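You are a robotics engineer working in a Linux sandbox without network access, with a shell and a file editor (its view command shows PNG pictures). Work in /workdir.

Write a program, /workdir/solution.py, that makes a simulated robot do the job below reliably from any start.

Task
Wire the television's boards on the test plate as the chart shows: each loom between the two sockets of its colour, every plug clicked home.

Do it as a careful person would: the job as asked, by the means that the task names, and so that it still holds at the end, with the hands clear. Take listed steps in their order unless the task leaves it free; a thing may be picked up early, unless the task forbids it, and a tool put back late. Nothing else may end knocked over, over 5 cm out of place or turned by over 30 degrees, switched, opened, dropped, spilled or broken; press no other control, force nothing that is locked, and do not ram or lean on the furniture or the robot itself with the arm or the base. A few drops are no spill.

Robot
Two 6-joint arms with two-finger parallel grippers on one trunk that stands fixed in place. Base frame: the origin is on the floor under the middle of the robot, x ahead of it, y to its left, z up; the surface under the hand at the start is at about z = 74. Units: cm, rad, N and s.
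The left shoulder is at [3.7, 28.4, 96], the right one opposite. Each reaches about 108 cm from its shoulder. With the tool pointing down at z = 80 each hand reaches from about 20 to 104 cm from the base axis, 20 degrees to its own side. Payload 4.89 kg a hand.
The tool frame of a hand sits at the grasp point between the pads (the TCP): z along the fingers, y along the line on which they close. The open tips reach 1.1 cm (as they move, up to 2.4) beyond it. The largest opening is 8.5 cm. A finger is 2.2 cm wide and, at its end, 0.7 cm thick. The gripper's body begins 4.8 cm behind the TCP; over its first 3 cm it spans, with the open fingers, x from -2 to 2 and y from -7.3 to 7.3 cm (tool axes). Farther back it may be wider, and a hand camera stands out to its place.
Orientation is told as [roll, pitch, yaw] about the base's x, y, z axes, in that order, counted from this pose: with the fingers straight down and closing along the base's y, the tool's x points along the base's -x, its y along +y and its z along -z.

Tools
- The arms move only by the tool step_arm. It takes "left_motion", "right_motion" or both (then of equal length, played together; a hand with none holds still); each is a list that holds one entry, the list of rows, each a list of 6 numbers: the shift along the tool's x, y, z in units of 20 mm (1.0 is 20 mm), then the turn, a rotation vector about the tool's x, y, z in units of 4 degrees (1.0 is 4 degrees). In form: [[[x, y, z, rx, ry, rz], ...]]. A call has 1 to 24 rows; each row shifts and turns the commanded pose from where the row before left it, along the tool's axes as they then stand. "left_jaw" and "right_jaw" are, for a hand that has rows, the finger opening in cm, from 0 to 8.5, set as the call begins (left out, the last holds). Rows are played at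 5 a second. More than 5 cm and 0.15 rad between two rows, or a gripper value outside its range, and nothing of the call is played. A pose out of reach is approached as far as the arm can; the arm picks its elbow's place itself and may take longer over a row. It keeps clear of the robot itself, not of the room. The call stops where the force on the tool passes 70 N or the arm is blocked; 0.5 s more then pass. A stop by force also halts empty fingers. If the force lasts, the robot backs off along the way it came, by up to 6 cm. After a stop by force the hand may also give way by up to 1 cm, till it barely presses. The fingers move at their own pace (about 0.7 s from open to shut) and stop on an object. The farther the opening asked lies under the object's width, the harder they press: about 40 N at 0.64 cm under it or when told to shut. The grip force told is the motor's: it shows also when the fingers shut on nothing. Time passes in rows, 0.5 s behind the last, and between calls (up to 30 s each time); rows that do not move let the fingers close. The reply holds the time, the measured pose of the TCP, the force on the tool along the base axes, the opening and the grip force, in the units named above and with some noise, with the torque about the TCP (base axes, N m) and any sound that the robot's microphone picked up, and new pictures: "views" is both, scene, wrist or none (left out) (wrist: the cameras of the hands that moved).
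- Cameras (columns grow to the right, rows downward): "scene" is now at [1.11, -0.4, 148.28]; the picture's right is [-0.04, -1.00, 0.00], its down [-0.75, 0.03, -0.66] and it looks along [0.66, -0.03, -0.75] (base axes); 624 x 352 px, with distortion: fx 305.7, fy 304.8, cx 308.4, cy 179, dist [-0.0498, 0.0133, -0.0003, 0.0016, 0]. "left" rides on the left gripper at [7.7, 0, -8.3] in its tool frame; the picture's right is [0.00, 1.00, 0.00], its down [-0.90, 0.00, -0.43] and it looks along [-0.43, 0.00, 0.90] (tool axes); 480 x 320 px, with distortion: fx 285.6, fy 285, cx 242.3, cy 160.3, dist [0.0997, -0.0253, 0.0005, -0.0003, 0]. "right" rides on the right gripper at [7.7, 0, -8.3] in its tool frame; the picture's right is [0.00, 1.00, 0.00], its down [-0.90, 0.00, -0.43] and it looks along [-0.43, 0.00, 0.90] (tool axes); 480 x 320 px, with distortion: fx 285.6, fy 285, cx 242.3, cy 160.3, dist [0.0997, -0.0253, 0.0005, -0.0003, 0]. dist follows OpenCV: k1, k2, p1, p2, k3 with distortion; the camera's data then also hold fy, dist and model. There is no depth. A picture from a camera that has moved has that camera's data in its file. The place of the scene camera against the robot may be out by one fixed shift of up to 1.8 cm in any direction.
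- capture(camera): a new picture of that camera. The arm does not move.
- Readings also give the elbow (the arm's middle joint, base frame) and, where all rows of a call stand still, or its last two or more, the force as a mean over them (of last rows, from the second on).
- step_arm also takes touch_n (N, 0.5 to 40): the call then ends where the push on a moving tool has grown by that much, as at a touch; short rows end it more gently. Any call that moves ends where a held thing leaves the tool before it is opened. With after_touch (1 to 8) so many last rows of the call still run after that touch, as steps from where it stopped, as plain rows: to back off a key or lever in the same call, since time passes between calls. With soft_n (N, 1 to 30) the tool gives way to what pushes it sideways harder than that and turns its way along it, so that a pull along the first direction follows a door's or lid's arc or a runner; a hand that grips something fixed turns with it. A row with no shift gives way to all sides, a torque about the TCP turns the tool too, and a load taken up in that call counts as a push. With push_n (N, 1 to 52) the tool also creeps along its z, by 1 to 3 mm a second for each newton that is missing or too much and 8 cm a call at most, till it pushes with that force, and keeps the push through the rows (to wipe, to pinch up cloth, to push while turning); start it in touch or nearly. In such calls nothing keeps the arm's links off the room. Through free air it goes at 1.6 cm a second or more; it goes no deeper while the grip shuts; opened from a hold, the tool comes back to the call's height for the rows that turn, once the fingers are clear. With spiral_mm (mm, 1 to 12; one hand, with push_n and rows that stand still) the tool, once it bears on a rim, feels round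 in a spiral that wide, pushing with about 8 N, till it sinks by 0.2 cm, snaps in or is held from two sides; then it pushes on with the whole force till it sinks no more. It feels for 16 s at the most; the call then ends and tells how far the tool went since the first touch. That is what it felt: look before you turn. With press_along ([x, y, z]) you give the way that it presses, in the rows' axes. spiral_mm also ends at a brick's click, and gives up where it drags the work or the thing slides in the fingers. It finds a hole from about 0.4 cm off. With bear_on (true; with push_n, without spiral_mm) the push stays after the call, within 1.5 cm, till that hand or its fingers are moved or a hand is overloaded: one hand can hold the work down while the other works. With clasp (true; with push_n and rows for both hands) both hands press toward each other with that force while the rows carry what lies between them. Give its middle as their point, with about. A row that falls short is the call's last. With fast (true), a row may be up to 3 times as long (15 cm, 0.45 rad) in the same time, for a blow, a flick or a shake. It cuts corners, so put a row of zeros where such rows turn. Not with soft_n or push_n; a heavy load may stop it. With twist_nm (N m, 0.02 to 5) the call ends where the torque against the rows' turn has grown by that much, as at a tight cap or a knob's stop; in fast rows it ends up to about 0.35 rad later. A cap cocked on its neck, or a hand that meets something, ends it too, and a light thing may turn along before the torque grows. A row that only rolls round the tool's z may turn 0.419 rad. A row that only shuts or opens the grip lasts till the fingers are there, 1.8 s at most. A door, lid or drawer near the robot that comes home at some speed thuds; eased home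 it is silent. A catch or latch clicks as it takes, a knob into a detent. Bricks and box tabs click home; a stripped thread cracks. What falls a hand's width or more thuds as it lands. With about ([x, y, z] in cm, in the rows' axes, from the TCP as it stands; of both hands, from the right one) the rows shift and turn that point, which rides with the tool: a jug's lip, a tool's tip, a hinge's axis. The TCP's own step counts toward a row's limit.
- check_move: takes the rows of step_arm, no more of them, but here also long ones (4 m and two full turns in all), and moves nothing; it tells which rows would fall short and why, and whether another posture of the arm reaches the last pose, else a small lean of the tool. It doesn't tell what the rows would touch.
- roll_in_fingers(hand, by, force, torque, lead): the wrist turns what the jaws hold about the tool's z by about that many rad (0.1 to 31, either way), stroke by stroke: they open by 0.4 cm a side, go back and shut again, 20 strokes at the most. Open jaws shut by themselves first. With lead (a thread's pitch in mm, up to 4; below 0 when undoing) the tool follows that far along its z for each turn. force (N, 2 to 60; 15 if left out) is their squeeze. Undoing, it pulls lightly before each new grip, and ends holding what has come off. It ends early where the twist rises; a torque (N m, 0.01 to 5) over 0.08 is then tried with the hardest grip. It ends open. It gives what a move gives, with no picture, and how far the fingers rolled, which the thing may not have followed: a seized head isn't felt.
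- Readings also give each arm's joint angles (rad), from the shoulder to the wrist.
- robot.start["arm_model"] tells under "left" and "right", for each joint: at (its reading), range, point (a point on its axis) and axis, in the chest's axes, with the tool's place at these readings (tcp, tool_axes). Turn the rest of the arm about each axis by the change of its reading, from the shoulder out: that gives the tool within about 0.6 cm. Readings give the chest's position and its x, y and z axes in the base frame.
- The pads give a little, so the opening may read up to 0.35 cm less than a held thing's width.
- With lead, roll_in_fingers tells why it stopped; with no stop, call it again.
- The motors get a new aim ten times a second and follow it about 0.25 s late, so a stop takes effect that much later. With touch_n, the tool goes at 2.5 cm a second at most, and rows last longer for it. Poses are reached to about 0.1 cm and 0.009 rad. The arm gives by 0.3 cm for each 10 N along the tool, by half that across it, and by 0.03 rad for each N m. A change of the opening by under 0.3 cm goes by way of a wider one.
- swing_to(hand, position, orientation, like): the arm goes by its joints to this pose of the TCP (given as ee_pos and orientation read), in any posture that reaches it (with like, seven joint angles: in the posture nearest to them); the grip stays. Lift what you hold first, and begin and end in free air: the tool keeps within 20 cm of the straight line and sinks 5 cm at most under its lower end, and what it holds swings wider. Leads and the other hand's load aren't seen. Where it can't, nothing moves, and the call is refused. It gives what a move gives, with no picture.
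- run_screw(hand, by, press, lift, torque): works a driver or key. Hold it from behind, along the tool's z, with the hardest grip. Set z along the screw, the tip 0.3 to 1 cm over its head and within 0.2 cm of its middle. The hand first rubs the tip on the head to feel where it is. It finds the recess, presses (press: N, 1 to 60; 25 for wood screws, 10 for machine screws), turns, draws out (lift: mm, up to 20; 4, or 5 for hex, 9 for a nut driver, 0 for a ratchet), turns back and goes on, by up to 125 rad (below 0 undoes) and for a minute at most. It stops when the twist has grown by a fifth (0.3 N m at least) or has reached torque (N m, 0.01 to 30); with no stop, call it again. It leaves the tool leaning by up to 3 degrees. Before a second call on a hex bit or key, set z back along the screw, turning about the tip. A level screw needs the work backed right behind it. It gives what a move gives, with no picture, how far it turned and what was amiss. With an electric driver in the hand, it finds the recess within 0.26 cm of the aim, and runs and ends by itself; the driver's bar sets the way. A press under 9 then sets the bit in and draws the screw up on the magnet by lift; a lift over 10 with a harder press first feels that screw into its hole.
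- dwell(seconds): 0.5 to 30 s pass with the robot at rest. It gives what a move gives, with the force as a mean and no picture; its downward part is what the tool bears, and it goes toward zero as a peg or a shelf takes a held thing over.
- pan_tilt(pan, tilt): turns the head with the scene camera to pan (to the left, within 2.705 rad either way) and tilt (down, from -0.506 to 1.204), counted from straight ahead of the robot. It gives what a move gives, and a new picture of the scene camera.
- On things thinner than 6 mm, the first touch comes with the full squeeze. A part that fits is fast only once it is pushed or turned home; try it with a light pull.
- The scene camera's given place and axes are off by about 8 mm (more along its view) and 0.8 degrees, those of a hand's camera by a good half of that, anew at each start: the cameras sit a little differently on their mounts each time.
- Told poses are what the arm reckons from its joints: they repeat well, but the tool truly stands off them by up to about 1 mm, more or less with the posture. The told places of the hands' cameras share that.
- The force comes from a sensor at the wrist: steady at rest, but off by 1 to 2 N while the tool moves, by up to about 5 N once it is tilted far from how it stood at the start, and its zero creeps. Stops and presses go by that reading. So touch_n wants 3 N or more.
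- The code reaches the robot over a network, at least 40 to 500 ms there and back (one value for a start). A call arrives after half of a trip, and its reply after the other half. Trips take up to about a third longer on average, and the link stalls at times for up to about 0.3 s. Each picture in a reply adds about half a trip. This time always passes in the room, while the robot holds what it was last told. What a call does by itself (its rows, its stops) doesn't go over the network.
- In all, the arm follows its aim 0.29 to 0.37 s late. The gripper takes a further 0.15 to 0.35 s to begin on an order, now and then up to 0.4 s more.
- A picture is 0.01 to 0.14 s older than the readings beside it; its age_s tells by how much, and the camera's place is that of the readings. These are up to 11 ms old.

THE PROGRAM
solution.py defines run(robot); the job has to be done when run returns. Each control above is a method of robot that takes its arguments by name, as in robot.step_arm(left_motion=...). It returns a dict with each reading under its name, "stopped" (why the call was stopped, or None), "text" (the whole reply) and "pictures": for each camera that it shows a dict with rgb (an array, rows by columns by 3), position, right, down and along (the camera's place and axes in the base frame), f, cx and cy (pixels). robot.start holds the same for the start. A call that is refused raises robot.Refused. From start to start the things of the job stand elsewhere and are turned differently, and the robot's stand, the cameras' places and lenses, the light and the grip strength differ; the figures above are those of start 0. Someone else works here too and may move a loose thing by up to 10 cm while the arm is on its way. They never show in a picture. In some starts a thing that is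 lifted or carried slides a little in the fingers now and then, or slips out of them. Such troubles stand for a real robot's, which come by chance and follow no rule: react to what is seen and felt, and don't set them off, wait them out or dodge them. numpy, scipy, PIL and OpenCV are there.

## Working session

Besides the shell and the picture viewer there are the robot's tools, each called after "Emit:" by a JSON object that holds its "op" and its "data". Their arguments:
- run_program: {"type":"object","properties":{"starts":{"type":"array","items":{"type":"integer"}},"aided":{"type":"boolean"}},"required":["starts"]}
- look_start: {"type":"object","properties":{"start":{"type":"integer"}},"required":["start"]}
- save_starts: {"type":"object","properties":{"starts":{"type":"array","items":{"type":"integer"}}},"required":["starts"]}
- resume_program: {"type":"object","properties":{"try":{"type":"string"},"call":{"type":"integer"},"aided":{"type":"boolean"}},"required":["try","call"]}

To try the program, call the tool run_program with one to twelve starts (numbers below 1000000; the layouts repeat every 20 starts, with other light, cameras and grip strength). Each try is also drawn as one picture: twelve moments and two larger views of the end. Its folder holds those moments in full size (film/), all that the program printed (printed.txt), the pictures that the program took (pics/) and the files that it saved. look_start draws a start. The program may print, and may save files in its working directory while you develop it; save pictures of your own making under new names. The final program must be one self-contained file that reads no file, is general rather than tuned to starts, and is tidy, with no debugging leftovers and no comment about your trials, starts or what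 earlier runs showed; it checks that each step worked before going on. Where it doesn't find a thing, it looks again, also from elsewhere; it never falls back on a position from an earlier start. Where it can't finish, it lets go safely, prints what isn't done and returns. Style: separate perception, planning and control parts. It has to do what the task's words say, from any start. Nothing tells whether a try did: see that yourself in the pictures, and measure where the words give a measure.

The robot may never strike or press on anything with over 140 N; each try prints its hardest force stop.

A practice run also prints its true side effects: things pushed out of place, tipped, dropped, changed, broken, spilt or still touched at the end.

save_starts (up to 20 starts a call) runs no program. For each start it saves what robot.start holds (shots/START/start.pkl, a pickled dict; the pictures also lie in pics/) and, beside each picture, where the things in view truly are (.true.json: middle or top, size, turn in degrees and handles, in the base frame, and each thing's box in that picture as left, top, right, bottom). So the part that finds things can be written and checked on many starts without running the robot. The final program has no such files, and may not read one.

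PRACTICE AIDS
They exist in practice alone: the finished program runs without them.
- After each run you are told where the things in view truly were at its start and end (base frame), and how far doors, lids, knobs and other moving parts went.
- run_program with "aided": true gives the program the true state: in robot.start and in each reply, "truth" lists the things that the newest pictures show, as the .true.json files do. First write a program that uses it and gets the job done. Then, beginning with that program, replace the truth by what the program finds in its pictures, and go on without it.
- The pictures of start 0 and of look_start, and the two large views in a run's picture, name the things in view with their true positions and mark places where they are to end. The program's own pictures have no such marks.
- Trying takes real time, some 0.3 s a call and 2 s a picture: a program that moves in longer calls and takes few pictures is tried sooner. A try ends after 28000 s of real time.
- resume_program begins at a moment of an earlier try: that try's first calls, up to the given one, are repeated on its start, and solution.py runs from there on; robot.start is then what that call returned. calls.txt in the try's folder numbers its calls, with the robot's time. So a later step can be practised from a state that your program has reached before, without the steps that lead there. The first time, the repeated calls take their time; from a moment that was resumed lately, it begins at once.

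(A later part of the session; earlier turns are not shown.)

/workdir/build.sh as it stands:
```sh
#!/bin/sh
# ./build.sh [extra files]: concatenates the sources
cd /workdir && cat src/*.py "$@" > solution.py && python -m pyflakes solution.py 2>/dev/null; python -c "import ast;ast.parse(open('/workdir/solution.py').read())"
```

```bash
cd /workdir && cat src/f_arm.py dev.py; cat tmp/mk.py tmp/land.sh tmp/lg.sh tmp/odd.sh tmp/gs.sh tmp/ed.py
```

```text
# =============================================================================================
# CONTROL
# =============================================================================================

class Trouble(Exception):
    """A step did not work."""


class OutOfReach(Trouble):
    """The arm has gone as far as it can."""


def rows_from(start, poses):
    """The rows of step_arm that lead from `start` through the poses."""
    steps = (a.inverse() @ b for a, b in zip([start] + poses, poses))
    return [[float(v) for v in (*step.p / 2, *np.degrees(rotvec_of(step.R)) / 4)] for step in steps]


class Arm:
    """One arm.  It keeps its commanded pose and, to be able to go back, the trail of earlier ones."""

    def __init__(self, robot, hand, readings):
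        self.robot, self.hand, self.readings = robot, hand, readings
        self.side = 1 if hand == "left" else -1
        self.aim, self.jaw, self.trail = self.pose, WIDE_OPEN, []
        self.heard, self.held_width = [], None

    @property
    def pose(self):
        spin = Rotation.from_euler("xyz", self.readings[self.hand + "_orientation"]).as_matrix()
        return Pose(np.array(self.readings[self.hand + "_ee_pos"], float), spin @ TOOL_DOWN)

    @property
    def force(self):
        return np.array(self.readings[self.hand + "_wrist_force"], float)

    @property
    def opening(self):
        return self.readings[self.hand + "_grip_width"]

    def reaches(self, poses):
        """Whether the arm can go through these poses, in straight lines from where it is."""
        try:
            reply = self.robot.check_move(**{self.hand + "_motion": [rows_from(self.aim, list(poses))]})
        except self.robot.Refused:
            return False
        return "short" not in reply["text"]

    def play(self, poses, jaw=None, rest=0, **feel):
        """Play poses, one a row, then `rest` still rows.  Returns why it stopped early, or None."""
        poses = list(poses)
        poses += [poses[-1] if poses else self.aim] * rest
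        for first in range(0, len(poses), 24):
            part = poses[first:first + 24]
            order = {self.hand + "_motion": [rows_from(self.aim, part)], **feel}
            if jaw is not None:
                order[self.hand + "_jaw"] = self.jaw = float(jaw)
                self.held_width = None
            try:
                reply = self.robot.step_arm(**order)
            except self.robot.Refused as refusal:
                raise Trouble(f"the {self.hand} arm refused a move: {refusal}")
            self.readings.update(reply)
            self.heard += [line for line in reply["text"].splitlines() if "heard" in line]
            stopped = reply["stopped"] or ("out of reach" if "out of reach" in reply["text"] else None)
            self.aim = self.pose if stopped or "push_n" in feel else part[-1]
            if self.held_width and self.opening < self.held_width - 0.2:
                self.held_width, stopped = None, "what it held has slipped"
            if stopped:
                return stopped
        return None

    def go(self, waypoints, step=3.0, angle=0.12, **options):
        """Straight from waypoint to waypoint; anything that stops the arm is Trouble."""
        poses = [self.aim]
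        for waypoint in waypoints:
            poses += between(poses[-1], waypoint, step, angle)
        stopped = self.play(poses[1:], **options)
        if stopped:
            self.trail += poses[:1 + min(range(len(poses)), key=lambda k: sum(poses[k].gap(self.aim)))]
            raise (OutOfReach if stopped == "out of reach" else Trouble)(f"the {self.hand} arm was stopped: {stopped}")
        self.trail += poses[:-1]

    def go_towards(self, waypoints, **options):
        """As near to each waypoint in turn as the arm reaches."""
        for waypoint in waypoints:
            with contextlib.suppress(OutOfReach):
                self.go([waypoint], **options)

    def retrace(self, raised):
        """Back along the trail, so much higher."""
        trail, self.trail = self.trail[::-1], []
        self.go([pose.shifted(raised * Z) for pose in trail], step=2.0)
        self.trail = []

    def set_jaw(self, jaw):
        self.play([], jaw=jaw, rest=6)

    def grip(self, width):
        """Shut the fingers on a thing of this width; from here on a slip stops the arm."""
        self.set_jaw(0)
        self.trail = []
        if not -0.25 < self.opening - width < (0.12 if width > 1 else 0.4):
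            raise Trouble(f"the fingers shut to {self.opening:.2f} cm on a width of {width:.2f} cm")
        self.held_width = self.opening

    def press_down(self, spiral_mm):
        """Feel for the hole under the held thing and press it in.  Returns whether it clicked."""
        before = len(self.heard)
        self.play([], rest=5, push_n=22, spiral_mm=spiral_mm, press_along=[float(v) for v in self.aim.R.T @ -Z])
        return any("snap" in sound or "click" in sound for sound in self.heard[before:])

    def picture(self):
        return self.robot.capture(camera=self.hand)["pictures"][self.hand]




# ---------------------------------------------------------------- development wrapper
import pickle, time as _time, traceback
np.set_printoptions(formatter={'float':lambda x:('%.2f'%x).replace('-0.00','0').replace('0.00','0')},linewidth=200)
LOG=open('log.txt','w')
def log(*a): print(*a,file=LOG,flush=True)
class Spy:
    def __init__(s,robot):
        s.robot=robot; s.start=robot.start; s.Refused=robot.Refused; s.truth=robot.start.get('truth'); s.n=0; s.tag=''; s.job=None
    def __getattr__(s,name):
        f=getattr(s.robot,name)
        def g(**kw):
            r=f(**kw); s.n+=1
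            if r.get('truth'): s.truth=r['truth']
            if name=='step_arm':
                ex=[l for l in r['text'].split('\n') if not l.startswith(('left_','right_','chest','head pan','time','left joints','right joints'))]
                ex=[e for e in ex if not e.startswith(('the left tool went','the right tool went','heard: snap','stops so far')) and 'it sank and bears' not in e]
                if ex: log('      [%d]'%s.n,[e[:220] for e in ex])
            if name=='check_move' and 'short' in r['text']: log('      [%d] check:'%s.n,r['text'][:160].replace('\n',' '))
            for c,p in (r.get('pictures') or {}).items():
                q=dict(p); q['tag']=s.tag; q['cam']=c; q['truth']=r.get('truth'); j=s.job; b=j and j.bench
                if b: q.update(plate=(b.plate.p,b.plate.R),mount=dict(b.survey.mount),chart=b.chart and (b.chart.p,b.chart.R),home=set(b.home),sway=dict(b.sway),loose={k:(v.p,v.R) for k,v in b.loose.items()},tool=c in j.arms and (j.arms[c].pose.p,j.arms[c].pose.R))
                pickle.dump(q,open('p%03d_%s.pkl'%(s.n,s.tag),'wb'))
            return r
        return g
    def things(s,pre):
        t=s.truth or []
        t=t['things'] if isinstance(t,dict) else t
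        return [x for x in t if x['name'].startswith(pre)]
SPY=None
def show(v):
    if isinstance(v,Pose):
        P=SPY.job.bench.plate if SPY.job.bench else Pose(np.zeros(3),np.eye(3))
        return 'P(%s a%s n%s)'%(P.local(v.p),P.R.T@v.R[:,2],P.R.T@v.R[:,0])
    if isinstance(v,Grasp): return 'G(slant%.0f at%s play%.2f c%.2f)'%(np.degrees(np.arcsin(np.clip(v.hold.R[2,2],-1,1))),v.hold.apply([0,0,finger_reach(v.width)]),v.play,v.cost)
    if isinstance(v,Arm): return v.hand
    if isinstance(v,(list,tuple)): return '['+' '.join(show(x) for x in v[:4])+']'
    if isinstance(v,float): return '%.2f'%v
    if isinstance(v,(str,int,bool,type(None))): return str(v)
    if isinstance(v,np.ndarray) and v.size<7: return str(v)
    return '.'
class T(tuple):
    def __new__(c,*a): return tuple.__new__(c,a)
    def __repr__(s): return '%s y%.0f t%.0f'%s
def tell(c):
    P=SPY.job.bench.plate
    return [T(P.local(x['centre']),x['yaw'],x['tilt']) for x in SPY.things(c+' plug')]
def wrap(cls,name,tag=True,ret=True,args=True):
    f=getattr(cls,name)
    def g(self,*a,**k):
        old=SPY.tag; c=[x for x in a if isinstance(x,str)]
        if tag: SPY.tag=(c[0][0]+'_' if c else '')+name
        if args: log('[%d] %s'%(SPY.n,name),*([show(x) for x in a] if name!='shift_plug' else [len(a[3])]))
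        try: r=f(self,*a,**k)
        except Trouble as t: log('   TROUBLE in',name,t); raise
        finally: SPY.tag=old
        if ret and r is not None: log('   %s ->'%name,show(r))
        if name in('look_closely','search') and SPY.truth: log('   truth',tell(c[0]))
        if name in('shift_plug',) and SPY.truth: SPY.capture(camera='scene'); log('   truth',tell(c[0]))
        if name=='inspect': log('   missing',[(c,k) for c in SOCKETS for k in self.bench.empty(c)])
        if name=='plug_in' and SPY.truth: log('   truth',tell(c[0]))
        if name=='close_on': log('   opening %.2f off'%a[0].opening,a[0].pose.p-(a[1]@a[2].hold).p)
        if name=='find_bench': log('   plate',(b:=self.bench).plate.p,np.degrees(rotvec_of(b.plate.R)[2]).round(2),'chart',b.chart and b.chart.p,'rms %.2f'%np.sqrt(np.mean(b.survey.residual**2)),[len(x[2]) for x in b.survey.sightings])
        return r
    setattr(cls,name,g)
for _n in 'find_bench look_closely search close_on plug_in shift_plug lay_ready set_down_anew first_plug second_plug let_go inspect'.split():
    if hasattr(Job,_n): wrap(Job,_n)
wrap(Job,'look_over',args=False)
_wo=Room.way_out
def _way_out(self,tool,o):
    r=_wo(self,tool,o)
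    if len(r)>1: log('   way_out',len(r),r[-2].p-tool.p,'tool z',tool.R[:,2])
    return r
Room.way_out=_way_out
_pf=Job.plan_first
def _plan_first(self,arm,c,plug,twin,stand):
    r=_pf(self,arm,c,plug,twin,stand); log('   plan_first',show(plug),'twin',plug.local(twin.p),stand,r and 'swing %.0f top %.0f'%(np.degrees(np.arccos(np.clip(plug.R[:,2]@(r[1][1]@r[0].hold.inverse()).R[:,0],-1,1))),r[2][0].p[2]-76)); return r
Job.plan_first=_plan_first
_go=Arm.go
def _go2(self,waypoints,**k):
    if SPY.tag.endswith('first_plug') and k=={'step':1.0} and len(waypoints)==2:
        c=[c for c in SOCKETS if c[0]==SPY.tag[0]][0]; old=SPY.tag; SPY.tag=c[0]+'_hang'
        if SPY.truth: self.picture()
        SPY.tag=old; t=tell(c)
        if len(t)==2: t.sort(key=lambda x:-x[0][2]); log('   hang',t[1][0]-t[0][0],t)
    return _go(self,waypoints,**k)
Arm.go=_go2
_his=height_in_socket
def height_in_socket(m,v,seat):
    r=_his(m,v,seat); log('   height',m.colour,SPY.job.bench.plate.local(seat.p)[:2],'%.2f %.2f'%r) if r[0]>0.3 else 0; return r

_pd=Arm.press_down
def _press(self,*a):
    p=self.pose.p; r=_pd(self,*a); log('   press',a,r,'went',self.pose.p-p,'force',self.force,'opening %.2f'%self.opening); return r
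Arm.press_down=_press
_rf=PlugModel.refine
def _refine(self,views,pose,spread,*a,**k):
    r=_rf(self,views,pose,spread,*a,**k)
    if traceback.extract_stack()[-2].name not in('search','find_anyhow','settled','<genexpr>'):
        d=pose.inverse()@r[0]; log('   refine %.2f by'%r[1],d.p,np.degrees(rotvec_of(d.R)).round(0),show(r[0]),'truth',[t for t in tell(self.colour) if np.linalg.norm(t[0]-SPY.job.bench.plate.local(r[0].p))<2][:1])
    return r
PlugModel.refine=_refine
_init=Job.__init__
def _jinit(self,robot): _init(self,robot); SPY.job=self
Job.__init__=_jinit
_run=run
def run(robot):
    global SPY
    SPY=Spy(robot); t=_time.time()
    try: _run(SPY)
    finally: log('real time %.0f s'%(_time.time()-t))
import pickle,sys,numpy as np
def header(f):
    q=pickle.load(open(f,'rb'))
    state=dict(plate=[x.tolist() for x in q['plate']],chart=[x.tolist() for x in q['chart']],mount={k:v.tolist() for k,v in q['mount'].items()},home=q['home'],sway=q['sway'],loose={k:[x.tolist() for x in v] for k,v in q['loose'].items()})
    return '''
STATE=%r
def restore(robot):
    job=Job(robot); job.bench=b=Bench(Pose(*map(np.array,STATE['plate'])),Pose(*map(np.array,STATE['chart']))); b.survey.mount={k:np.array(v) for k,v in STATE['mount'].items()}
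    b.home=set(STATE['home']); b.sway=dict(STATE['sway']); b.loose={k:Pose(*map(np.array,v)) for k,v in STATE['loose'].items()}
    for arm in job.arms.values(): arm.jaw=0 if robot.start[arm.hand+'_gripper_force']>5 else round(min(arm.opening,8.5),2)
    return job,b
'''%state
open('tmp/x1.py','w').write(header(sys.argv[1])+sys.stdin.read())
#!/bin/sh
python3 tmp/mk.py runs/041_start38/$1 <<E
def _run(robot):
    job,b=restore(robot); c='blue'; L=job.arms['left']
    $2
    go0=Arm.go
    def snap(t):
        old=SPY.tag; SPY.tag=t; L.picture(); SPY.tag=old; print('snap',t,tell(c))
    def go(self,w,**k):
        if self.hand=='right' and k=={'step':1.0} and len(w)==2:
            _go(L,[camera_pose(b.plate.apply([6,3,11]),40,tool_axes(-90,35))],rest=2)
            snap('hang')
            for i,x in enumerate(between(self.aim,w[0],3.2)+between(w[0],w[1],2.5)): _go(self,[x],step=1.0); snap('land%d'%i)
        else: go0(self,w,**k)
    Arm.go=go
    while len(b.empty(c))==2: job.first_plug(c)
    snap('end')
E
./build.sh dev.py tmp/x1.py
#!/bin/sh
# lg.sh run [from] [to]: condensed log
grep -v -E 'force on the tool changed|^   refine|check:|TROUBLE in (shift_plug|lay_ready|first_plug|second_plug|set_down_anew)' $1/log.txt | sed -e 's/truth \[\]//' -e 's/(np.float64(\([0-9.]*\)),)/\1/' -e 's/ play/ p/' | cut -c1-${W:-150} | sed -n "${2:-1},${3:-999}p"
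#!/bin/sh
# unusual lines of the logs
for d in "$@"; do echo "== $d"; grep -n -E 'TROUBLE|heard|search |lay_ready|shift_plug ->|press .* False|height|check:|stopped|Traceback|real time' $d/log.txt | grep -v 'force on the tool changed' | sed -e 's/P([^)]*)//g' | cut -c1-${W:-130}; done
#!/bin/sh
# gs.sh runs...: all grasps of plugs with their outcome
for d in "$@"; do grep -A3 -E '^\[[0-9]+\] close_on' $d/log.txt | grep -v -E 'force on the tool|stops so' | grep -A1 -E '^\[[0-9]+\] close_on' | grep -v '^--' | paste - - | sed -E 's/ +/ /g; s/\] close_on (left|right) P\(/]/; s/n\[[^]]*\]\) G\(/ /; s/\)\t/ /; s/TROUBLE in close_on the fingers//' | sed "s|^|${d#runs/0} |"; done
def sub(path,old,new):
    s=open(path).read(); assert s.count(old)==1,(path,old,s.count(old)); open(path,'w').write(s.replace(old,new))
def span(path,a,b,new):
    s=open(path).read(); i=s.index(a); j=s.index(b,i); open(path,'w').write(s[:i]+new+s[j:])
H,B,C,P,A,J=['/workdir/src/'+f for f in 'a_head.py b_plate.py c_plug.py e_plan.py f_arm.py g_job.py'.split()]
```

```bash
cd /workdir && cat src/c_plug.py
```

```text
# Hue (degrees), its tolerance and the least saturation of each loom's plastic.
LOOM_TINT = {"orange": (21.5, 7, 0.52), "green": (141, 30, 0.33), "blue": (220, 10, 0.47),
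             "yellow": (52, 12, 0.46), "red": (2, 10, 0.48)}


def plastic_likeness(rgb, colour):
    """How like a loom's plastic each pixel is.  Bright ones may be paler, or have a channel cut off."""
    own_hue, tolerance, least = LOOM_TINT[colour]
    _, saturation, value = np.moveaxis(cv2.cvtColor(rgb, cv2.COLOR_RGB2HSV), -1, 0)
    cut_off = rgb * step_up((rgb - 0.96) / 0.015)
    hues = np.array([cv2.cvtColor(rgb + lost * cut_off, cv2.COLOR_RGB2HSV)[..., 0] for lost in (0, 0.2, 0.4)])
    off_hue = abs((hues - own_hue + 180) % 360 - 180).min(0)
    least = least - 0.35 * np.maximum(value - 0.72, 0)
    return step_up(3 - 3 * off_hue / tolerance) * step_up((saturation - least) / 0.08) * step_up(value * 20 - 3)


def cues(view, colour):
    """Two images: how like body, tongue and boot each pixel is, and the picture smoothed."""
    if colour not in view.cues:
        smooth = cv2.GaussianBlur(view.rgb, (0, 0), 0.6) / 255
        _, saturation, value = np.moveaxis(cv2.cvtColor(smooth, cv2.COLOR_RGB2HSV), -1, 0)
        body = plastic_likeness(smooth, colour)
        tongue = step_up((0.27 - saturation) / 0.1) * np.clip(value / 0.7, 0, 1)
        boot = step_up((0.38 - value) / 0.1) * (1 - body * 0.7)
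        view.cues[colour] = (np.dstack([body, tongue, boot]).astype(np.float32), np.sqrt(smooth))
    return view.cues[colour]


def clear_of_cloth(views, plate, colour, points):
    """The points that are not by the cloth: a patch of a loom's colour that is far too big for a plug."""
    grid = level_grid(plate, np.arange(-45, 45, 0.5), np.arange(-80, 80, 0.5), 1.0)
    for view in views if colour == CLOTH_COLOUR else ():
        seen = cv2.blur(sample(cues(view, colour)[0][..., 0], view.project(grid)), (3, 3))
        patches = (seen > 0.4) & beside_plate(plate, grid, 3)
        cloth = grid[cv2.erode(patches.astype(np.uint8), np.ones((9, 9))) > 0]
        if len(cloth):
            points = points[cKDTree(cloth[:, :2]).query(points[:, :2])[0] > 8]
    return points


def box_outline(low, high, counts, beyond=-9.0):
    """Points on a box's edges: place, way of the edge, the two faces' normals, length stood for."""
    rows = []
    for k, count in enumerate(counts):
        i, j = (k + 1) % 3, (k + 2) % 3
        for si, sj, n in itertools.product((-1, 1), (-1, 1), range(count)):
            point = (low + high) / 2
            point[i] += si * (high[i] - low[i]) / 2
            point[j] += sj * (high[j] - low[j]) / 2
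            point[k] = low[k] + (n + 0.5) / count * (high[k] - low[k])
            if point[2] > beyond + 0.01:
                rows.append((point, np.eye(3)[k], si * np.eye(3)[i], sj * np.eye(3)[j], (high - low)[k] / count))
    return [np.array(column, np.float32) for column in zip(*rows)]


def box_skin(low, high, counts):
    """Points on a box's four long faces: place, normal, area stood for."""
    rows = []
    for k, sign in itertools.product((0, 1), (-1, 1)):
        i = 1 - k
        for m, n in itertools.product(range(counts[i]), range(counts[2])):
            point = (low + high) / 2
            point[k] += sign * (high[k] - low[k]) / 2
            point[i] = low[i] + (m + 0.5) / counts[i] * (high[i] - low[i])
            point[2] = low[2] + (n + 0.5) / counts[2] * (high[2] - low[2])
            rows.append((point, sign * np.eye(3)[k], (high - low)[[i, 2]].prod() / counts[i] / counts[2]))
    return [np.array(column, np.float32) for column in zip(*rows)]


def edge_kinds(to_eye, first, second):
    """For edges between faces with these normals: whether each is on the outline, and how well it shows as a crease."""
    facing = [(to_eye * normal).sum(-1) / np.linalg.norm(to_eye, axis=-1) for normal in (first, second)]
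    return (facing[0] > 0) ^ (facing[1] > 0), np.clip(4 * np.minimum(*facing) - 0.6, 0, 1)


def distinct_fits(fits):
    """The best of (pose, score) pairs at each place, the best first."""
    kept = []
    for pose, score in sorted(fits, key=lambda fit: -fit[1]):
        if all(np.linalg.norm(pose.p - other.p) > 1.3 for other, _ in kept):
            kept.append((pose, score))
    return kept


class PlugModel:
    """Scores many poses of one colour's plug at once against pictures."""

    def __init__(self, colour):
        self.colour, self.half = colour, PLUG_WIDTH[colour] / 2
        body = (np.array([-PLUG_HALF_THICK, -self.half, PLUG_BACK]), np.array([PLUG_HALF_THICK, self.half, PLUG_FRONT]))
        tongue = (np.array([-0.3, 0.17 - self.half, PLUG_FRONT]), np.array([0.3, self.half - 0.17, PLUG_TIP]))
        self.body_outline, self.body_skin = box_outline(*body, (2, 4, 4)), box_skin(*body, (2, 4, 4))
        self.tongue_outline, self.tongue_skin = box_outline(*tongue, (1, 3, 1), PLUG_FRONT), box_skin(*tongue, (1, 3, 2))
        self.fine_outlines = (box_outline(*body, (3, 8, 8)), box_outline(*tongue, (1, 5, 2), PLUG_FRONT))
        self.lead = np.outer([-1.55, -2.0, -2.5, -3.0, -3.6], Z).astype(np.float32)
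        self.axis = np.array([[0, 0, -0.9], [0, 0, 0.2], [0, 0.7 * self.half, -0.35], [0, -0.7 * self.half, -0.35],
                              [0, 0, 1.1], [0, 0, -1.6], [0, 0, -2.3]], np.float32)

    def unhidden(self, points, eye, end):
        """Whether points beyond the body's end face at z = `end` show past the body."""
        way = eye - points
        share = (end - points[..., 2]) / np.where(abs(way[..., 2]) < 1e-4, 1e-4, way[..., 2])
        cross = points[..., :2] + share[..., None] * way[..., :2]
        return (share < 0) | (abs(cross[..., 0]) > PLUG_HALF_THICK) | (abs(cross[..., 1]) > self.half)

    def glance(self, views, p, R):
        """A quick, rough score."""
        total = 0
        for view in views:
            seen = sample(cues(view, self.colour)[0], view.project(p[:, None] + self.axis @ R.transpose(0, 2, 1)))
            total = total + (0.5 * seen[:, :4, 0].mean(1) + 0.25 * (seen[:, 4, 1] - seen[:, 4, 0])
                             + 0.1 * seen[:, 5, 2] + 0.15 * seen[:, 6, 0])
        return total / len(views)

    def score(self, views, p, R, slack=0.0):
        """From 0 to about 0.8; edges may be off by `slack`."""
        return np.mean([self.score_in(view, p, R, slack) for view in views], axis=0)

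    def score_in(self, view, p, R, slack):
        likeness, smooth = cues(view, self.colour)
        eye = np.einsum("nji,nj->ni", R, view.pose.p - p)[:, None].astype(np.float32)
        sight = eye / np.linalg.norm(eye, axis=-1, keepdims=True)
        reach = max(slack, 1.3 / view.scale_at(p.mean(0)))

        def pixels(points):
            return view.project(p[:, None] + points @ R.transpose(0, 2, 1))

        def contrast(a, b):
            change = np.linalg.norm(sample(smooth, a) - sample(smooth, b), axis=-1)
            return change / (change + 0.1)

        def mean(values, weights, doubt=1e-3):
            return ((values * weights).sum(1) + 0.3 * doubt) / (weights.sum(1) + doubt)

        def outline(points, way, first, second, length):
            """Pixels on both sides of a box's edges, and their weights as its outline and as its creases."""
            out = np.cross(way, eye - points)
            out *= (np.sign((out * (first + second)).sum(-1)) / (np.linalg.norm(out, axis=-1) + 1e-6))[..., None]
            weights = length * np.linalg.norm(np.cross(way, sight), axis=-1)
            rim, crease = edge_kinds(eye - points, first, second)
            return pixels(points - reach * out), pixels(points + reach * out), weights * rim, weights * crease

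        def skin(points, normal, area):
            return sample(likeness, pixels(points)), area * np.maximum((normal * sight).sum(-1), 0)

        inner, outer, weights, crease_weights = outline(*self.body_outline)
        inside, outside, step = sample(likeness, inner)[..., 0], sample(likeness, outer)[..., 0], contrast(inner, outer)
        edge = mean((0.3 + 0.7 * inside) * step * (1 - 0.35 * outside), weights)
        crease = mean(step * inside * outside, crease_weights, 0.7) - 0.3
        seen, weights = skin(*self.body_skin)
        body = mean(seen[..., 0], weights)
        inner, outer, weights, _ = outline(*self.tongue_outline)
        weights *= self.unhidden(self.tongue_outline[0], eye, PLUG_FRONT)
        tongue_edge = mean(contrast(inner, outer) * (1 - sample(likeness, inner)[..., 0]), weights, 0.3)
        seen, weights = skin(*self.tongue_skin)
        tongue = mean(0.7 * seen[..., 1] + 0.3 - seen[..., 0] * 0.6,
                      weights * self.unhidden(self.tongue_skin[0], eye, PLUG_FRONT), 0.1)
        across = np.cross(Z, sight)
        across *= (0.25 + reach * 1.5) / (np.linalg.norm(across, axis=-1, keepdims=True) + 1e-6)
        middle = pixels(self.lead)
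        seen = sample(likeness, middle)
        ridge = np.minimum(*(contrast(middle, pixels(self.lead + s * across)) for s in (-1, 1)))
        shown = self.unhidden(self.lead, eye, PLUG_BACK) * np.array([1, 1, 1, 0.7, 0.4])
        boot = mean(seen[:, :1, 2], shown[:, :1], 0.1)
        lead = mean((seen[..., 0] * (0.3 + ridge))[:, 1:], shown[:, 1:], 0.3)
        return 0.42 * edge + 0.12 * crease + 0.18 * body + 0.14 * tongue + 0.08 * tongue_edge + 0.05 * boot + 0.13 * lead

    def refine(self, views, pose, spread, rounds=9, count=120):
        """The best pose near a given one, and its score; `spread` is the doubt of each twist part."""
        spread = np.asarray(spread, float)
        dice = np.random.default_rng(0)
        twists, centre, cover = np.zeros((1, 6)), np.zeros(6), np.diag(spread ** 2)
        for k in range(rounds):
            twists = np.vstack([twists, dice.multivariate_normal(centre, cover, count * (3 if k == 0 else 1))])
            slack = min(0.25, math.sqrt(np.trace(cover[:3, :3]) / 3))
            scores = self.score(views, pose.apply(twists[:, :3]), pose.R @ turn(twists[:, 3:]), slack)
            scores -= 0.002 * np.sum((twists / np.maximum(spread, 1e-6)) ** 2, axis=1)
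            twists = twists[np.argsort(-scores)[:count // 8]]
            cover = 0.35 * cover + 0.8 * np.cov(twists.T)
            centre = twists[:count // 16].mean(0)
        best = pose.nudged(centre)
        return self.polish(views, best, spread), float(self.score(views, best.p[None], best.R[None])[0])

    def outline_from(self, eye):
        """Points on the outline as seen from `eye`, their outward ways and which cue lies inside."""
        rows = []
        for cue, (points, way, first, second, _) in enumerate(self.fine_outlines):
            rim, crease = edge_kinds(eye - points, first, second)
            shown = rim & self.unhidden(points, eye, PLUG_FRONT) if cue else rim | (crease > 0.7)
            out = np.cross(way, eye - points)
            out *= (np.sign((out * (first + second)).sum(-1)) / np.linalg.norm(out, axis=-1))[:, None]
            rows.append((points[shown], out[shown], np.full(shown.sum(), cue)))
        lead = np.outer(np.linspace(-1.9, -3.1, 4), Z)
        lead = lead[self.unhidden(lead, eye, PLUG_BACK)]
        for sign in (-1, 1):
            out = np.tile(sign * unit(np.cross(Z, eye)), (len(lead), 1))
            rows.append((lead + LEAD_RADIUS * out, out, np.zeros(len(lead), int)))
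        return [np.concatenate(column) for column in zip(*rows)]

    def edges_seen(self, view, pose):
        """Outline points, with the pixel at which each edge really shows and the edge's normal there."""
        likeness, smooth = cues(view, self.colour)
        points, out, cue = self.outline_from(pose.local(view.pose.p))
        at = view.project(pose.apply(points))
        normal = view.project(pose.apply(points + 0.05 * out)) - at
        normal /= np.linalg.norm(normal, axis=-1, keepdims=True) + 1e-9
        steps = np.arange(-5, 5.01, 0.5)
        line = at[:, None] + steps[:, None] * normal[:, None]
        tones, within = sample(smooth, line) ** 2, sample(likeness, line)[np.arange(len(cue)), :-8, cue]
        change, steps = np.linalg.norm(tones[:, 6:-2] - tones[:, 2:-6], axis=-1), steps[4:-4]
        merit = change * (0.1 + within) * np.exp(-(steps / 3) ** 2)
        weights = change ** 3 * (abs(steps - steps[np.argmax(merit, axis=1)][:, None]) < 1.6) + 1e-12
        offset = (weights * steps).sum(1) / weights.sum(1)
        good = (merit.max(1) > 0.03) & view.shows(at, 5)
        return points[good], (at + offset[:, None] * normal)[good], normal[good]

    def polish(self, views, pose, spread):
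        """A good fit drawn onto the edges that the pictures show."""
        spread = np.asarray(spread, float)
        amounts = np.zeros(6)
        for _ in range(3):
            edges = [self.edges_seen(view, pose.nudged(amounts * spread)) for view in views]

            def misfit(x):
                at = pose.nudged(x * spread)
                return np.concatenate([x] + [((view.project(at.apply(points)) - pixels) * normals).sum(1) / 0.5
                                             for view, (points, pixels, normals) in zip(views, edges)])

            amounts = least_squares(misfit, amounts, loss="cauchy", max_nfev=8).x
        return pose.nudged(amounts * spread)

    def search(self, views, p, R, spread, most):
        """Up to `most` distinct fits, the best first, grown from the most promising of many poses."""
        keep = np.argsort(-self.glance(views, p, R))[:2000]
        p, R = p[keep], R[keep]
        scores = self.score(views, p, R, 0.25)
        fits = []
        while len(fits) < most and len(p) and scores.max() > 0.3:
            k = np.argmax(scores)
            fits.append(self.refine(views, Pose(p[k], R[k]), spread))
            scores[(np.linalg.norm(p - p[k], axis=1) < 1.0) & (R[:, :, 2] @ R[k, :, 2] > 0.7)] = 0
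        return distinct_fits(fits)

    def clearest(self, views, plug):
        """The views but for the one that shows the plug worst."""
        return sorted(views, key=lambda view: -self.score([view], plug.p[None], plug.R[None], 0.15)[0])[:-1]

    def solid(self, views, points):
        """The points that lie within a patch of the plug's colour in every view."""
        for view in views:
            if len(points):
                width = max(1, round(0.6 * view.scale_at(points.mean(0))))
                patch = cv2.blur(cues(view, self.colour)[0][..., 0], (width, width))
                points = points[sample(patch, view.project(points)) > 0.6]
        return points


def plug_axes(tongue, face):
    return np.column_stack([face, np.cross(tongue, face), tongue])


# The doubt of a plug's pose, along and about its own axes, where a fit begins.
LYING_SPREAD = (0, 0.2, 0.2, 0.12, 0, 0)
FREE_SPREAD = (0.25, 0.25, 0.25, 0.2, 0.2, 0.25)
NEAR_SPREAD = (0.12, 0.12, 0.12, 0.1, 0.1, 0.15)
HELD_SPREAD = (0.005, 0.08, 0.3, 0.08, 0.002, 0.01)
HELD_BY_FACES_SPREAD = (0.08, 0.005, 0.3, 0.002, 0.08, 0.01)
SURE_FIT, FAIR_FIT = 0.55, 0.49
LEAD_STEP = 0.6


@dataclass(frozen=True)
class Loom:
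    """A loom that is not plugged in: its two plugs, points along its lead, and how well it was seen."""
    plugs: tuple
    lead: np.ndarray
    merit: float


def find_lying(model, views, points):
    """Fits of plugs that lie flat with their middles near any of the given points."""
    points = model.solid(views, points)
    if not len(points):
        return []
    axes = turn(np.outer(np.radians(np.arange(0, 360, 15)), Z)) @ plug_axes(X, Z)
    return model.search(views, np.repeat(points, len(axes), 0), np.tile(axes, (len(points), 1, 1)), LYING_SPREAD, 6)


def settled(model, views, fit, table):
    """A fit that all but lies on the table, made to lie flat on it."""
    plug, score = fit
    if abs(plug.R[2, 2]) < 0.45 and plug.p[2] < table + 1.0:
        flat = Pose(np.append(plug.p[:2], table + PLUG_HALF_THICK), plug_axes(unit(plug.R[:, 2] * [1, 1, 0]), Z))
        flat, flat_score = model.refine(views, flat, LYING_SPREAD)
        if flat_score > score - 0.04:
            return flat, max(score, flat_score)
    return fit


def find_anyhow(model, views, points, table, is_free):
    """Fits of plugs that stand, lean or lie, the best first; one of three or more views may miss a plug.

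    `points` are the places to try; `is_free` tells which places can hold a plug's middle.
    """
    dice, fits = np.random.default_rng(0), []
    for pair in itertools.combinations(views, 2):
        places = model.solid(pair, points)
        places = places[is_free(places)] if len(places) else places
        if not len(places):
            continue
        axes = Rotation.from_quat(dice.normal(size=(min(150000, 600 * len(places)), 4))).as_matrix()
        axes = axes[axes[:, 2, 2] < 0.25]
        for plug, score in model.search(pair, places[dice.integers(len(places), size=len(axes))], axes, FREE_SPREAD, 8):
            clear = pair
            if score > 0.45:
                clear = model.clearest(views, plug) if len(views) > 2 else pair
                spun = (plug.nudged([0, 0, 0, 0, 0, k * math.pi / 4]) for k in range(4))
                plug, score = max((model.refine(clear, pose, NEAR_SPREAD) for pose in spun), key=lambda fit: fit[1])
            plug, score = settled(model, clear, (plug, score), table)
            lowest = plug.apply(model.body_outline[0])[:, 2].min()
            if score > 0.45 and plug.R[2, 2] < 0.45 and lowest > table - 0.3 and is_free(plug.p[None])[0]:
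                fits.append((plug, score))
    return distinct_fits(fits)


def height_in_socket(model, view, seat):
    """How far above `seat` the plug in a socket stands, and how well it shows there."""
    heights = np.arange(-0.2, 1.1, 0.05)
    scores = model.score([view], seat.p + np.outer(heights, Z), np.tile(seat.R, (len(heights), 1, 1)), 0.1)
    return float(heights[np.argmax(scores)]), float(scores.max())


def trace_lead(views, colour, plug, length):
    """Points, LEAD_STEP apart, along the lead that leaves a plug.  Seen in one view only, it is taken to lie flat."""
    tints = []
    for view in views:
        likeness = cv2.dilate(cues(view, colour)[0][..., 0], np.ones((3, 3)))
        tints.append(colourness(cv2.GaussianBlur(view.rgb, (0, 0), 0.8), colour) * (0.5 + 0.5 * likeness))
    start, flat = plug.apply([0, 0, PLUG_BACK]), len(views) == 1
    if flat:
        start, bends = start + (LEAD_RADIUS - PLUG_HALF_THICK) * Z, np.outer(np.linspace(-0.42, 0.42, 13), X)
    else:
        bends = np.array(list(itertools.product(np.linspace(-0.3, 0.3, 7), np.linspace(-0.3, 0.3, 7), [0])))
    paths, frames, merits = start[None, None], plug.R[None], np.zeros(1)
    for _ in range(round(length / LEAD_STEP)):
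        ahead = frames[:, None] @ turn(bends)
        ends = paths[:, -1:] - LEAD_STEP * ahead[..., 2]
        seen = np.mean([sample(tint, view.project(ends)) for view, tint in zip(views, tints)], axis=0)
        gains = merits[:, None] + seen - 60 * np.sum(bends ** 2, axis=1)
        path, bend = np.unravel_index(np.argsort(-gains, axis=None)[:300], gains.shape)
        paths = np.concatenate([paths[path], ends[path, bend][:, None]], axis=1)
        frames, merits = ahead[path, bend], gains[path, bend]
    return paths[0]


def find_loom(model, view, points):
    """The loom that lies flat with its plugs near the given points, or None."""
    fits = [(plug, score, trace_lead([view], model.colour, plug, LEAD_LENGTH / 2))
            for plug, score in find_lying(model, [view], points)[:4] if score > 0.45]
    looms = []
    for (first, score_1, half_1), (second, score_2, half_2) in itertools.combinations(fits, 2):
        apart = np.linalg.norm(half_1[-3:, None] - half_2[-3:], axis=-1).min()
        merit = (score_1 + score_2) / 2 - 0.015 * min(apart, 6)
        if merit > FAIR_FIT and np.linalg.norm(first.p - second.p) < LEAD_LENGTH + 4:
            looms.append(Loom((first, second), np.vstack([half_1, half_2]), merit))
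    return max(looms, key=lambda loom: loom.merit, default=None)
```

```bash
cd /workdir && ./build.sh dev.py && wc -l solution.py
```

```text
1843 solution.py
```

Emit:
{"op": "run_program", "data": {"starts": [39,41,43,46]}}

```text
start 39: the program ran to its end; ended at 601 s after 296 calls; force stops 0; side effects: none; picture: runs/054_start39/film.png
truly, at the start (base frame, cm): red loom middle [58.8, 42.5, 74.3]; red plug middle [53.1, 36.1, 74.5], turned -102.0 degrees; red plug middle [57.2, 34.1, 74.5], turned -165.0 degrees; yellow loom middle [72.0, 44.7, 74.3]; yellow plug middle [66.2, 38.4, 74.5], turned 32.0 degrees; yellow plug middle [70.3, 36.3, 74.5], turned 80.0 degrees; blue loom middle [64.9, -25.0, 74.3]; blue plug middle [63.0, -16.6, 74.5], turned 81.0 degrees; blue plug middle [67.6, -16.9, 74.5], turned 99.0 degrees; green loom middle [52.9, -22.1, 74.3]; green plug middle [47.5, -15.5, 74.5], turned -47.0 degrees; green plug middle [51.7, -13.6, 74.5], turned -79.0 degrees; orange loom middle [86.8, -18.7, 74.3]; orange plug middle [82.2, -11.5, 74.5], turned 28.0 degrees; orange plug middle [86.6, -10.2, 74.5], turned -99.0 degrees; wiring chart middle [87.9, 17.4, 87.3], turned -93.0 degrees
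truly, at the end (base frame, cm): red loom middle [56.5, 12.3, 85.4]; red plug middle [56.0, 17.0, 77.2], turned -179.0 degrees; red plug middle [56.0, 8.5, 77.3], turned -180.0 degrees; yellow loom middle [68.3, 21.5, 84.6]; yellow plug middle [64.7, 17.0, 77.2], turned -180.0 degrees; yellow plug middle [72.9, 23.0, 77.3], turned -179.0 degrees; blue loom middle [64.2, 8.1, 84.4]; blue plug middle [68.5, 8.5, 77.2], turned -179.0 degrees; blue plug middle [61.0, 3.5, 77.2], turned 180.0 degrees; green loom middle [62.8, -2.1, 84.7]; green plug middle [56.0, -1.5, 77.3], turned 179.0 degrees; green plug middle [68.9, 0.0, 77.3], turned 179.0 degrees; orange loom middle [63.5, -8.5, 84.9]; orange plug middle [58.5, -6.8, 77.2], turned -180.0 degrees; orange plug middle [68.0, -7.0, 77.2], turned 179.0 degrees; screen cloth middle [75.9, 62.8, 75.3], its own corners [[64.1, 52.4, 74.1], [85.2, 52.4, 74.1], [86.9, 72.1, 74.4], [65.1, 72.6, 74.2]], 43% lying open
All five looms are wired.

start 41: the program ran to its end; ended at 632 s after 295 calls; force stops 0; side effects: none; picture: runs/054_start41/film.png
truly, at the start (base frame, cm): red loom middle [61.8, 37.7, 74.3]; red plug middle [58.2, 29.9, 74.5], turned -85.0 degrees; red plug middle [62.8, 29.2, 74.5], turned -148.0 degrees; yellow loom middle [75.7, 35.4, 74.3]; yellow plug middle [73.7, 27.1, 74.5], turned 60.0 degrees; yellow plug middle [78.2, 27.2, 74.5], turned 108.0 degrees; blue loom middle [73.8, -30.8, 74.3]; blue plug middle [72.2, -22.4, 74.5], turned 79.0 degrees; blue plug middle [76.8, -22.7, 74.5], turned 97.0 degrees; green loom middle [66.1, -29.6, 74.3]; green plug middle [62.1, -22.1, 74.5], turned -59.0 degrees; green plug middle [66.6, -21.0, 74.5], turned -91.0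 degrees; orange loom middle [87.9, -27.1, 74.3]; orange plug middle [81.5, -21.4, 74.5], turned 45.0 degrees; orange plug middle [85.3, -18.9, 74.5], turned -82.0 degrees
truly, at the end (base frame, cm): red loom middle [66.2, 7.3, 85.4]; red plug middle [66.0, 12.0, 77.2], turned 180.0 degrees; red plug middle [66.0, 3.5, 77.3], turned -179.0 degrees; yellow loom middle [78.2, 16.7, 84.5]; yellow plug middle [74.7, 12.0, 77.3], turned 180.0 degrees; yellow plug middle [82.9, 18.0, 77.3], turned -180.0 degrees; blue loom middle [74.2, 3.0, 84.5]; blue plug middle [78.5, 3.5, 77.2], turned 179.0 degrees; blue plug middle [71.0, -1.5, 77.2], turned -179.0 degrees; green loom middle [72.9, -7.2, 84.6]; green plug middle [66.0, -6.5, 77.2], turned -179.0 degrees; green plug middle [79.0, -5.0, 77.2], turned 180.0 degrees; orange loom middle [73.5, -13.6, 84.8]; orange plug middle [68.5, -11.8, 77.2], turned -179.0 degrees; orange plug middle [78.0, -12.0, 77.2], turned 180.0 degrees
All five looms are wired.

start 43: the program ran to its end; ended at 547 s after 310 calls; force stops 0; side effects: none; picture: runs/054_start43/film.png
truly, at the start (base frame, cm): red loom middle [58.5, 35.0, 74.3]; red plug middle [55.3, 27.0, 74.5], turned -82.0 degrees; red plug middle [59.8, 26.5, 74.5], turned -145.0 degrees; yellow loom middle [76.2, 41.4, 74.3]; yellow plug middle [72.5, 33.7, 74.5], turned 48.0 degrees; yellow plug middle [77.0, 32.9, 74.5], turned 96.0 degrees; blue loom middle [68.7, -27.5, 74.3]; blue plug middle [66.0, -19.4, 74.5], turned 86.0 degrees; blue plug middle [70.6, -19.1, 74.5], turned 105.0 degrees; green loom middle [55.1, -15.6, 74.3]; green plug middle [51.7, -7.8, 74.5], turned -63.0 degrees; green plug middle [56.3, -7.1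, 74.5], turned -95.0 degrees; orange loom middle [92.4, -29.6, 74.3]; orange plug middle [86.7, -23.2, 74.5], turned 37.0 degrees; orange plug middle [90.8, -21.2, 74.5], turned -90.0 degrees; wiring chart middle [100.9, 9.3, 87.3], turned -90.0 degrees
truly, at the end (base frame, cm): red loom middle [66.4, 7.3, 85.4]; red plug middle [66.0, 12.0, 77.2], turned -179.0 degrees; red plug middle [66.0, 3.5, 77.2], turned 179.0 degrees; yellow loom middle [78.4, 16.5, 84.6]; yellow plug middle [74.7, 12.0, 77.2], turned -179.0 degrees; yellow plug middle [82.9, 18.0, 77.2], turned -179.0 degrees; blue loom middle [74.2, 3.0, 84.5]; blue plug middle [78.5, 3.5, 77.2], turned -180.0 degrees; blue plug middle [71.0, -1.5, 77.2], turned -180.0 degrees; green loom middle [72.9, -7.2, 84.6]; green plug middle [66.0, -6.5, 77.3], turned 179.0 degrees; green plug middle [79.0, -5.0, 77.2], turned 179.0 degrees; orange loom middle [73.6, -13.6, 84.8]; orange plug middle [68.5, -11.8, 77.2], turned -180.0 degrees; orange plug middle [78.0, -12.0, 77.2], turned 178.0 degrees
All five looms are wired.

start 46: the program ran to its end; ended at 757 s after 350 calls; force stops 0; side effects: none; picture: runs/054_start46/film.png
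truly, at the start (base frame, cm): red loom middle [53.0, 30.4, 74.3]; red plug middle [51.0, 22.0, 74.5], turned -74.0 degrees; red plug middle [55.6, 22.2, 74.5], turned -136.0 degrees; yellow loom middle [77.3, 32.1, 74.3]; yellow plug middle [72.4, 25.0, 74.5], turned 39.0 degrees; yellow plug middle [76.8, 23.5, 74.5], turned 87.0 degrees; blue loom middle [66.6, -31.9, 74.3]; blue plug middle [64.4, -23.6, 74.5], turned 82.0 degrees; blue plug middle [69.0, -23.6, 74.5], turned 101.0 degrees; green loom middle [49.0, -25.6, 74.3]; green plug middle [48.6, -17.0, 74.5], turned -85.0 degrees; green plug middle [53.1, -18.0, 74.5], turned -117.0 degrees; orange loom middle [83.0, -34.5, 74.3]; orange plug middle [80.5, -26.3, 74.5], turned 12.0 degrees; orange plug middle [85.2, -26.2, 74.5], turned -115.0 degrees
truly, at the end (base frame, cm): red loom middle [61.2, 2.2, 85.4]; red plug middle [61.0, 7.0, 77.2], turned -180.0 degrees; red plug middle [61.0, -1.5, 77.3], turned -180.0 degrees; yellow loom middle [74.6, 8.1, 84.4]; yellow plug middle [69.7, 7.0, 77.2], turned 179.0 degrees; yellow plug middle [77.9, 13.0, 77.3], turned 180.0 degrees; blue loom middle [69.1, -1.7, 84.2]; blue plug middle [73.5, -1.5, 77.3], turned -179.0 degrees; blue plug middle [66.0, -6.5, 77.2], turned -180.0 degrees; green loom middle [67.9, -12.3, 84.6]; green plug middle [61.0, -11.5, 77.3], turned 180.0 degrees; green plug middle [74.0, -10.0, 77.3], turned 180.0 degrees; orange loom middle [68.5, -18.6, 84.8]; orange plug middle [63.5, -16.8, 77.2], turned 178.0 degrees; orange plug middle [73.0, -17.0, 77.2], turned 179.0 degrees
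yellow: the left arm was stopped: what it held has slipped
All five looms are wired.
```

```bash
cd /workdir && sh tmp/odd.sh runs/054_*; sh tmp/gs.sh runs/054_* | grep -v 'slant5[0-9] at.*opening' | cut -c1-170
```

```text
== runs/054_start39
42:[115] lay_ready right orange [ ] [0 -8.80]
43:      [116] check: right hand would fall short: row 1, 2 (row 1: joint 3 at its end (1 is at the shoulder); short by 2.9 cm and
49:   shift_plug -> 
55:   shift_plug -> 
114:real time 988 s
== runs/054_start41
40:      [114] check: right hand would fall short: row 3, 4, 5 (row 3: joint 3 at its end (1 is at the shoulder); short by 7.1 cm 
42:[114] lay_ready right orange [ ] [0 -8.80]
43:      [115] check: right hand would fall short: row 3, 4, 5, 6, 7 (row 3: joint 3 at its end (1 is at the shoulder); short by 1
49:   shift_plug -> 
55:   shift_plug -> 
114:real time 947 s
== runs/054_start43
41:      [115] check: right hand would fall short: row 1, 2, 3, 4 (row 1: joint 3 at its end (1 is at the shoulder); short by 6.2 
42:      [116] check: right hand would fall short: row 1, 2, 3, 4 (row 1: joint 3 at its end (1 is at the shoulder); short by 6.2 
43:      [117] check: right hand would fall short: row 1, 2, 3, 4 (row 1: joint 3 at its end (1 is at the shoulder); short by 6.2 
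44:      [118] check: right hand would fall short: row 1, 2, 3, 4 (row 1: joint 3 at its end (1 is at the shoulder); short by 6.2 
45:      [119] check: right hand would fall short: row 1, 2, 3, 4 (row 1: joint 3 at its end (1 is at the shoulder); short by 6.2 
47:[119] lay_ready right orange [ ] [0 -8.80]
48:      [120] check: right hand would fall short: row 1, 2, 3, 4, 5 (row 1: joint 3 at its end (1 is at the shoulder); short by 7
49:      [121] check: right hand would fall short: row 1, 2, 3, 4, 5 (row 1: joint 3 at its end (1 is at the shoulder); short by 1
50:      [122] check: right hand would fall short: row 1, 2, 3, 4, 5 (row 1: joint 3 at its end (1 is at the shoulder); short by 9
51:      [123] check: right hand would fall short: row 1, 2, 3, 4, 5 (row 1: joint 3 at its end (1 is at the shoulder); short by 1
52:      [124] check: right hand would fall short: row 6 (row 6: joint 3 at its end (1 is at the shoulder); short by 10.0 cm and 0
53:      [125] check: right hand would fall short: row 1, 2, 3, 4, 5 (row 1: joint 3 at its end (1 is at the shoulder); short by 6
54:      [126] check: right hand would fall short: row 1, 2, 4 (row 1: joint 3 at its end (1 is at the shoulder); short by 4.9 cm 
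55:      [127] check: right hand would fall short: row 1, 2, 3, 4, 5 (row 1: joint 3 at its end (1 is at the shoulder); short by 1
56:      [128] check: right hand would fall short: row 1, 2, 3, 4, 5 (row 1: joint 3 at its end (1 is at the shoulder); short by 6
57:      [129] check: right hand would fall short: row 1, 2, 3, 4, 5 (row 1: joint 3 at its end (1 is at the shoulder); short by 1
63:   shift_plug -> 
70:   shift_plug -> 
129:real time 899 s
== runs/054_start46
62:[161] lay_ready left yellow [ ] [0 8.50]
68:   shift_plug -> 
75:   shift_plug -> 
92:   TROUBLE in plug_in the left arm was stopped: what it held has slipped
93:   TROUBLE in second_plug the left arm was stopped: what it held has slipped
98:[242] search left yellow [[77.89 17.43 76.22] [63.94 12.97 77.16] [77.94 26.97 77.16] [77.94 -1.03 77.16]] 1
99:   search -> []
107:   shift_plug -> 
139:real time 1186 s
54_start39 [55][6.12 7.96 1.89] a[0.13 -0.01 -0.99]  slant70 at[0.25 0 -0.36] play0.65 c0.25  opening 2.81 off [-0.01 -0.05 -0.08]
54_start39 [100][5.09 -21.88 1.25] a[0.35 -0.40 -0.84]  slant62 at[0 0.50 -0.27] play0.65 c0.02  opening 0.99 off [-0.06 -0.03 -0.03]
54_start39 [125][18.68 -20.59 0.50] a[-0.30 0.95 0]  slant0 at[-0.40 0 -2.75] play0.55 c0.61  opening 0.34 off [0.05 0.02 0.03]
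54_start39 [140][22.73 -21.30 0.50] a[-0.19 0.98 0]  slant0 at[-0.40 0 -2.75] play0.55 c0.61  opening 0.34 off [0.06 0.12 -0.04]
54_start39 [181][5.01 -25.11 1.32] a[0.08 -0.01 -1.00]  slant62 at[0.25 0 0.01] play0.65 c0.06  opening 2.09 off [0.01 -0.02 0.02]
54_start39 [226][9.52 22.89 1.29] a[0.07 0 -1.00]  slant62 at[0.25 0 0.01] play0.65 c0.06  opening 1.79 off [0.08 0.05 -0.03]
54_start39 [269][-7.37 -1.41 3.88] a[0.03 -0.26 -0.97]  slant70 at[0.25 0 0.09] play0.65 c0.06  opening 2.39 off [0.11 0.02 -0.06]
54_start41 [99][5.80 -22.06 1.43] a[0.07 -0.44 -0.89]  slant62 at[0.25 0 0.01] play0.50 c0.11  opening 1.48 off [0.09 0 -0.08]
54_start41 [124][11.79 -22.88 0.50] a[-0.55 0.83 0]  slant0 at[-0.40 0 -2.75] play0.55 c0.61  opening 0.35 off [-0.01 -0.03 -0.06]
54_start41 [139][8.00 -25.50 0.50] a[-0.43 0.90 0]  slant0 at[-0.40 0 -2.75] play0.55 c0.61  opening 0.35 off [-0.02 0.01 -0.13]
54_start41 [180][4.78 -25.04 1.32] a[0.08 -0.01 -1.00]  slant62 at[0.25 0 0.01] play0.65 c0.06  opening 2.12 off [0 0.03 0.04]
54_start41 [225][9.57 22.83 1.30] a[0.05 0 -1.00]  slant62 at[0.25 0 0.01] play0.65 c0.06  opening 1.80 off [0.01 0.03 -0.07]
54_start41 [268][-6.97 -1.37 3.90] a[0.05 -0.07 -1.00]  slant62 at[0.25 0 0.01] play0.65 c0.06  opening 2.41 off [0.06 0.04 -0.08]
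54_start43 [55][5.98 8.01 1.95] a[0.14 0 -0.99]  slant70 at[0.25 0 -0.36] play0.65 c0.25  opening 2.81 off [0.02 -0.03 -0.06]
54_start43 [100][5.62 -22.10 1.48] a[0.10 -0.45 -0.89]  slant62 at[0.25 0 0.01] play0.50 c0.11  opening 1.52 off [0.03 0.03 -0.03]
54_start43 [138][13.15 -27.26 0.50] a[-0.45 0.90 0]  slant0 at[-0.40 0 -2.75] play0.55 c0.61  opening 0.32 off [0.11 0.03 -0.02]
54_start43 [154][17.25 -25.24 0.50] a[-0.10 1.00 0]  slant0 at[-0.40 0 -2.75] play0.55 c0.61  opening 0.32 off [0.04 -0.03 -0.02]
54_start43 [195][4.90 -25.40 1.39] a[0.09 -0.03 -1.00]  slant62 at[0.25 0 0.01] play0.65 c0.06  opening 2.12 off [0.07 0.04 0]
54_start43 [240][9.61 23.07 1.34] a[0.07 0.01 -1.00]  slant62 at[0.25 0 0.01] play0.65 c0.06  opening 1.80 off [0.05 0.04 -0.13]
54_start43 [283][-7.28 -1.11 3.89] a[-0.03 -0.19 -0.98]  slant62 at[0.25 0 0.01] play0.65 c0.06  opening 2.44 off [0.10 0.03 -0.07]
54_start46 [55][5.86 8.09 2.02] a[0.15 0 -0.99]  slant70 at[0.25 0 -0.36] play0.65 c0.25  opening 2.79 off [-0.05 -0.03 0]
54_start46 [100][5.20 -22.01 1.54] a[0.06 -0.43 -0.90]  slant70 at[0.25 0 -0.11] play0.50 c0.19  opening 1.53 off [0.02 0 0.04]
54_start46 [145][4.78 -25.25 1.42] a[0.08 -0.01 -1.00]  slant62 at[0.25 0 0.01] play0.65 c0.06  opening 2.11 off [0 0.01 0.03]
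54_start46 [170][3.91 26.08 0.50] a[-0.33 -0.94 0]  slant0 at[-0.40 0 -2.75] play0.55 c0.61  opening 0.31 off [-0.09 -0.07 0.09]
54_start46 [185][8.25 24.54 0.50] a[-0.26 -0.97 0]  slant0 at[-0.40 0 -2.75] play0.55 c0.61  opening 0.37 off [-0.09 -0.07 0.13]
54_start46 [201][7.08 25.09 0.50] a[-0.26 -0.97 0]  slant48 at[0.60 0 0.16] play0.65 c0.35  opening 1.80 off [0.05 0.06 -0.10]
54_start46 [224][9.28 22.91 1.45] a[0.07 0 -1.00]  slant62 at[0.25 0 0.01] play0.65 c0.06  opening 1.80 off [0.05 0 -0.02]
54_start46 [262][6.57 14.25 2.01] a[-0.29 -0.76 -0.58]  slant35 at[-0.25 0.09 -2.55] play0.60 c0.50  opening 0.31 off [0.14 0.02 -0.05]
54_start46 [280][8.58 21.04 1.60] a[0.33 -0.64 -0.70]  slant70 at[0.25 0 -0.61] play0.50 c0.40  opening 1.80 off [0.23 -0.07 0.07]
54_start46 [323][-7.11 -1.02 3.97] a[-0.15 -0.19 -0.97]  slant62 at[0.25 0 0.01] play0.65 c0.06  opening 2.41 off [0 -0.02 -0.10]
```

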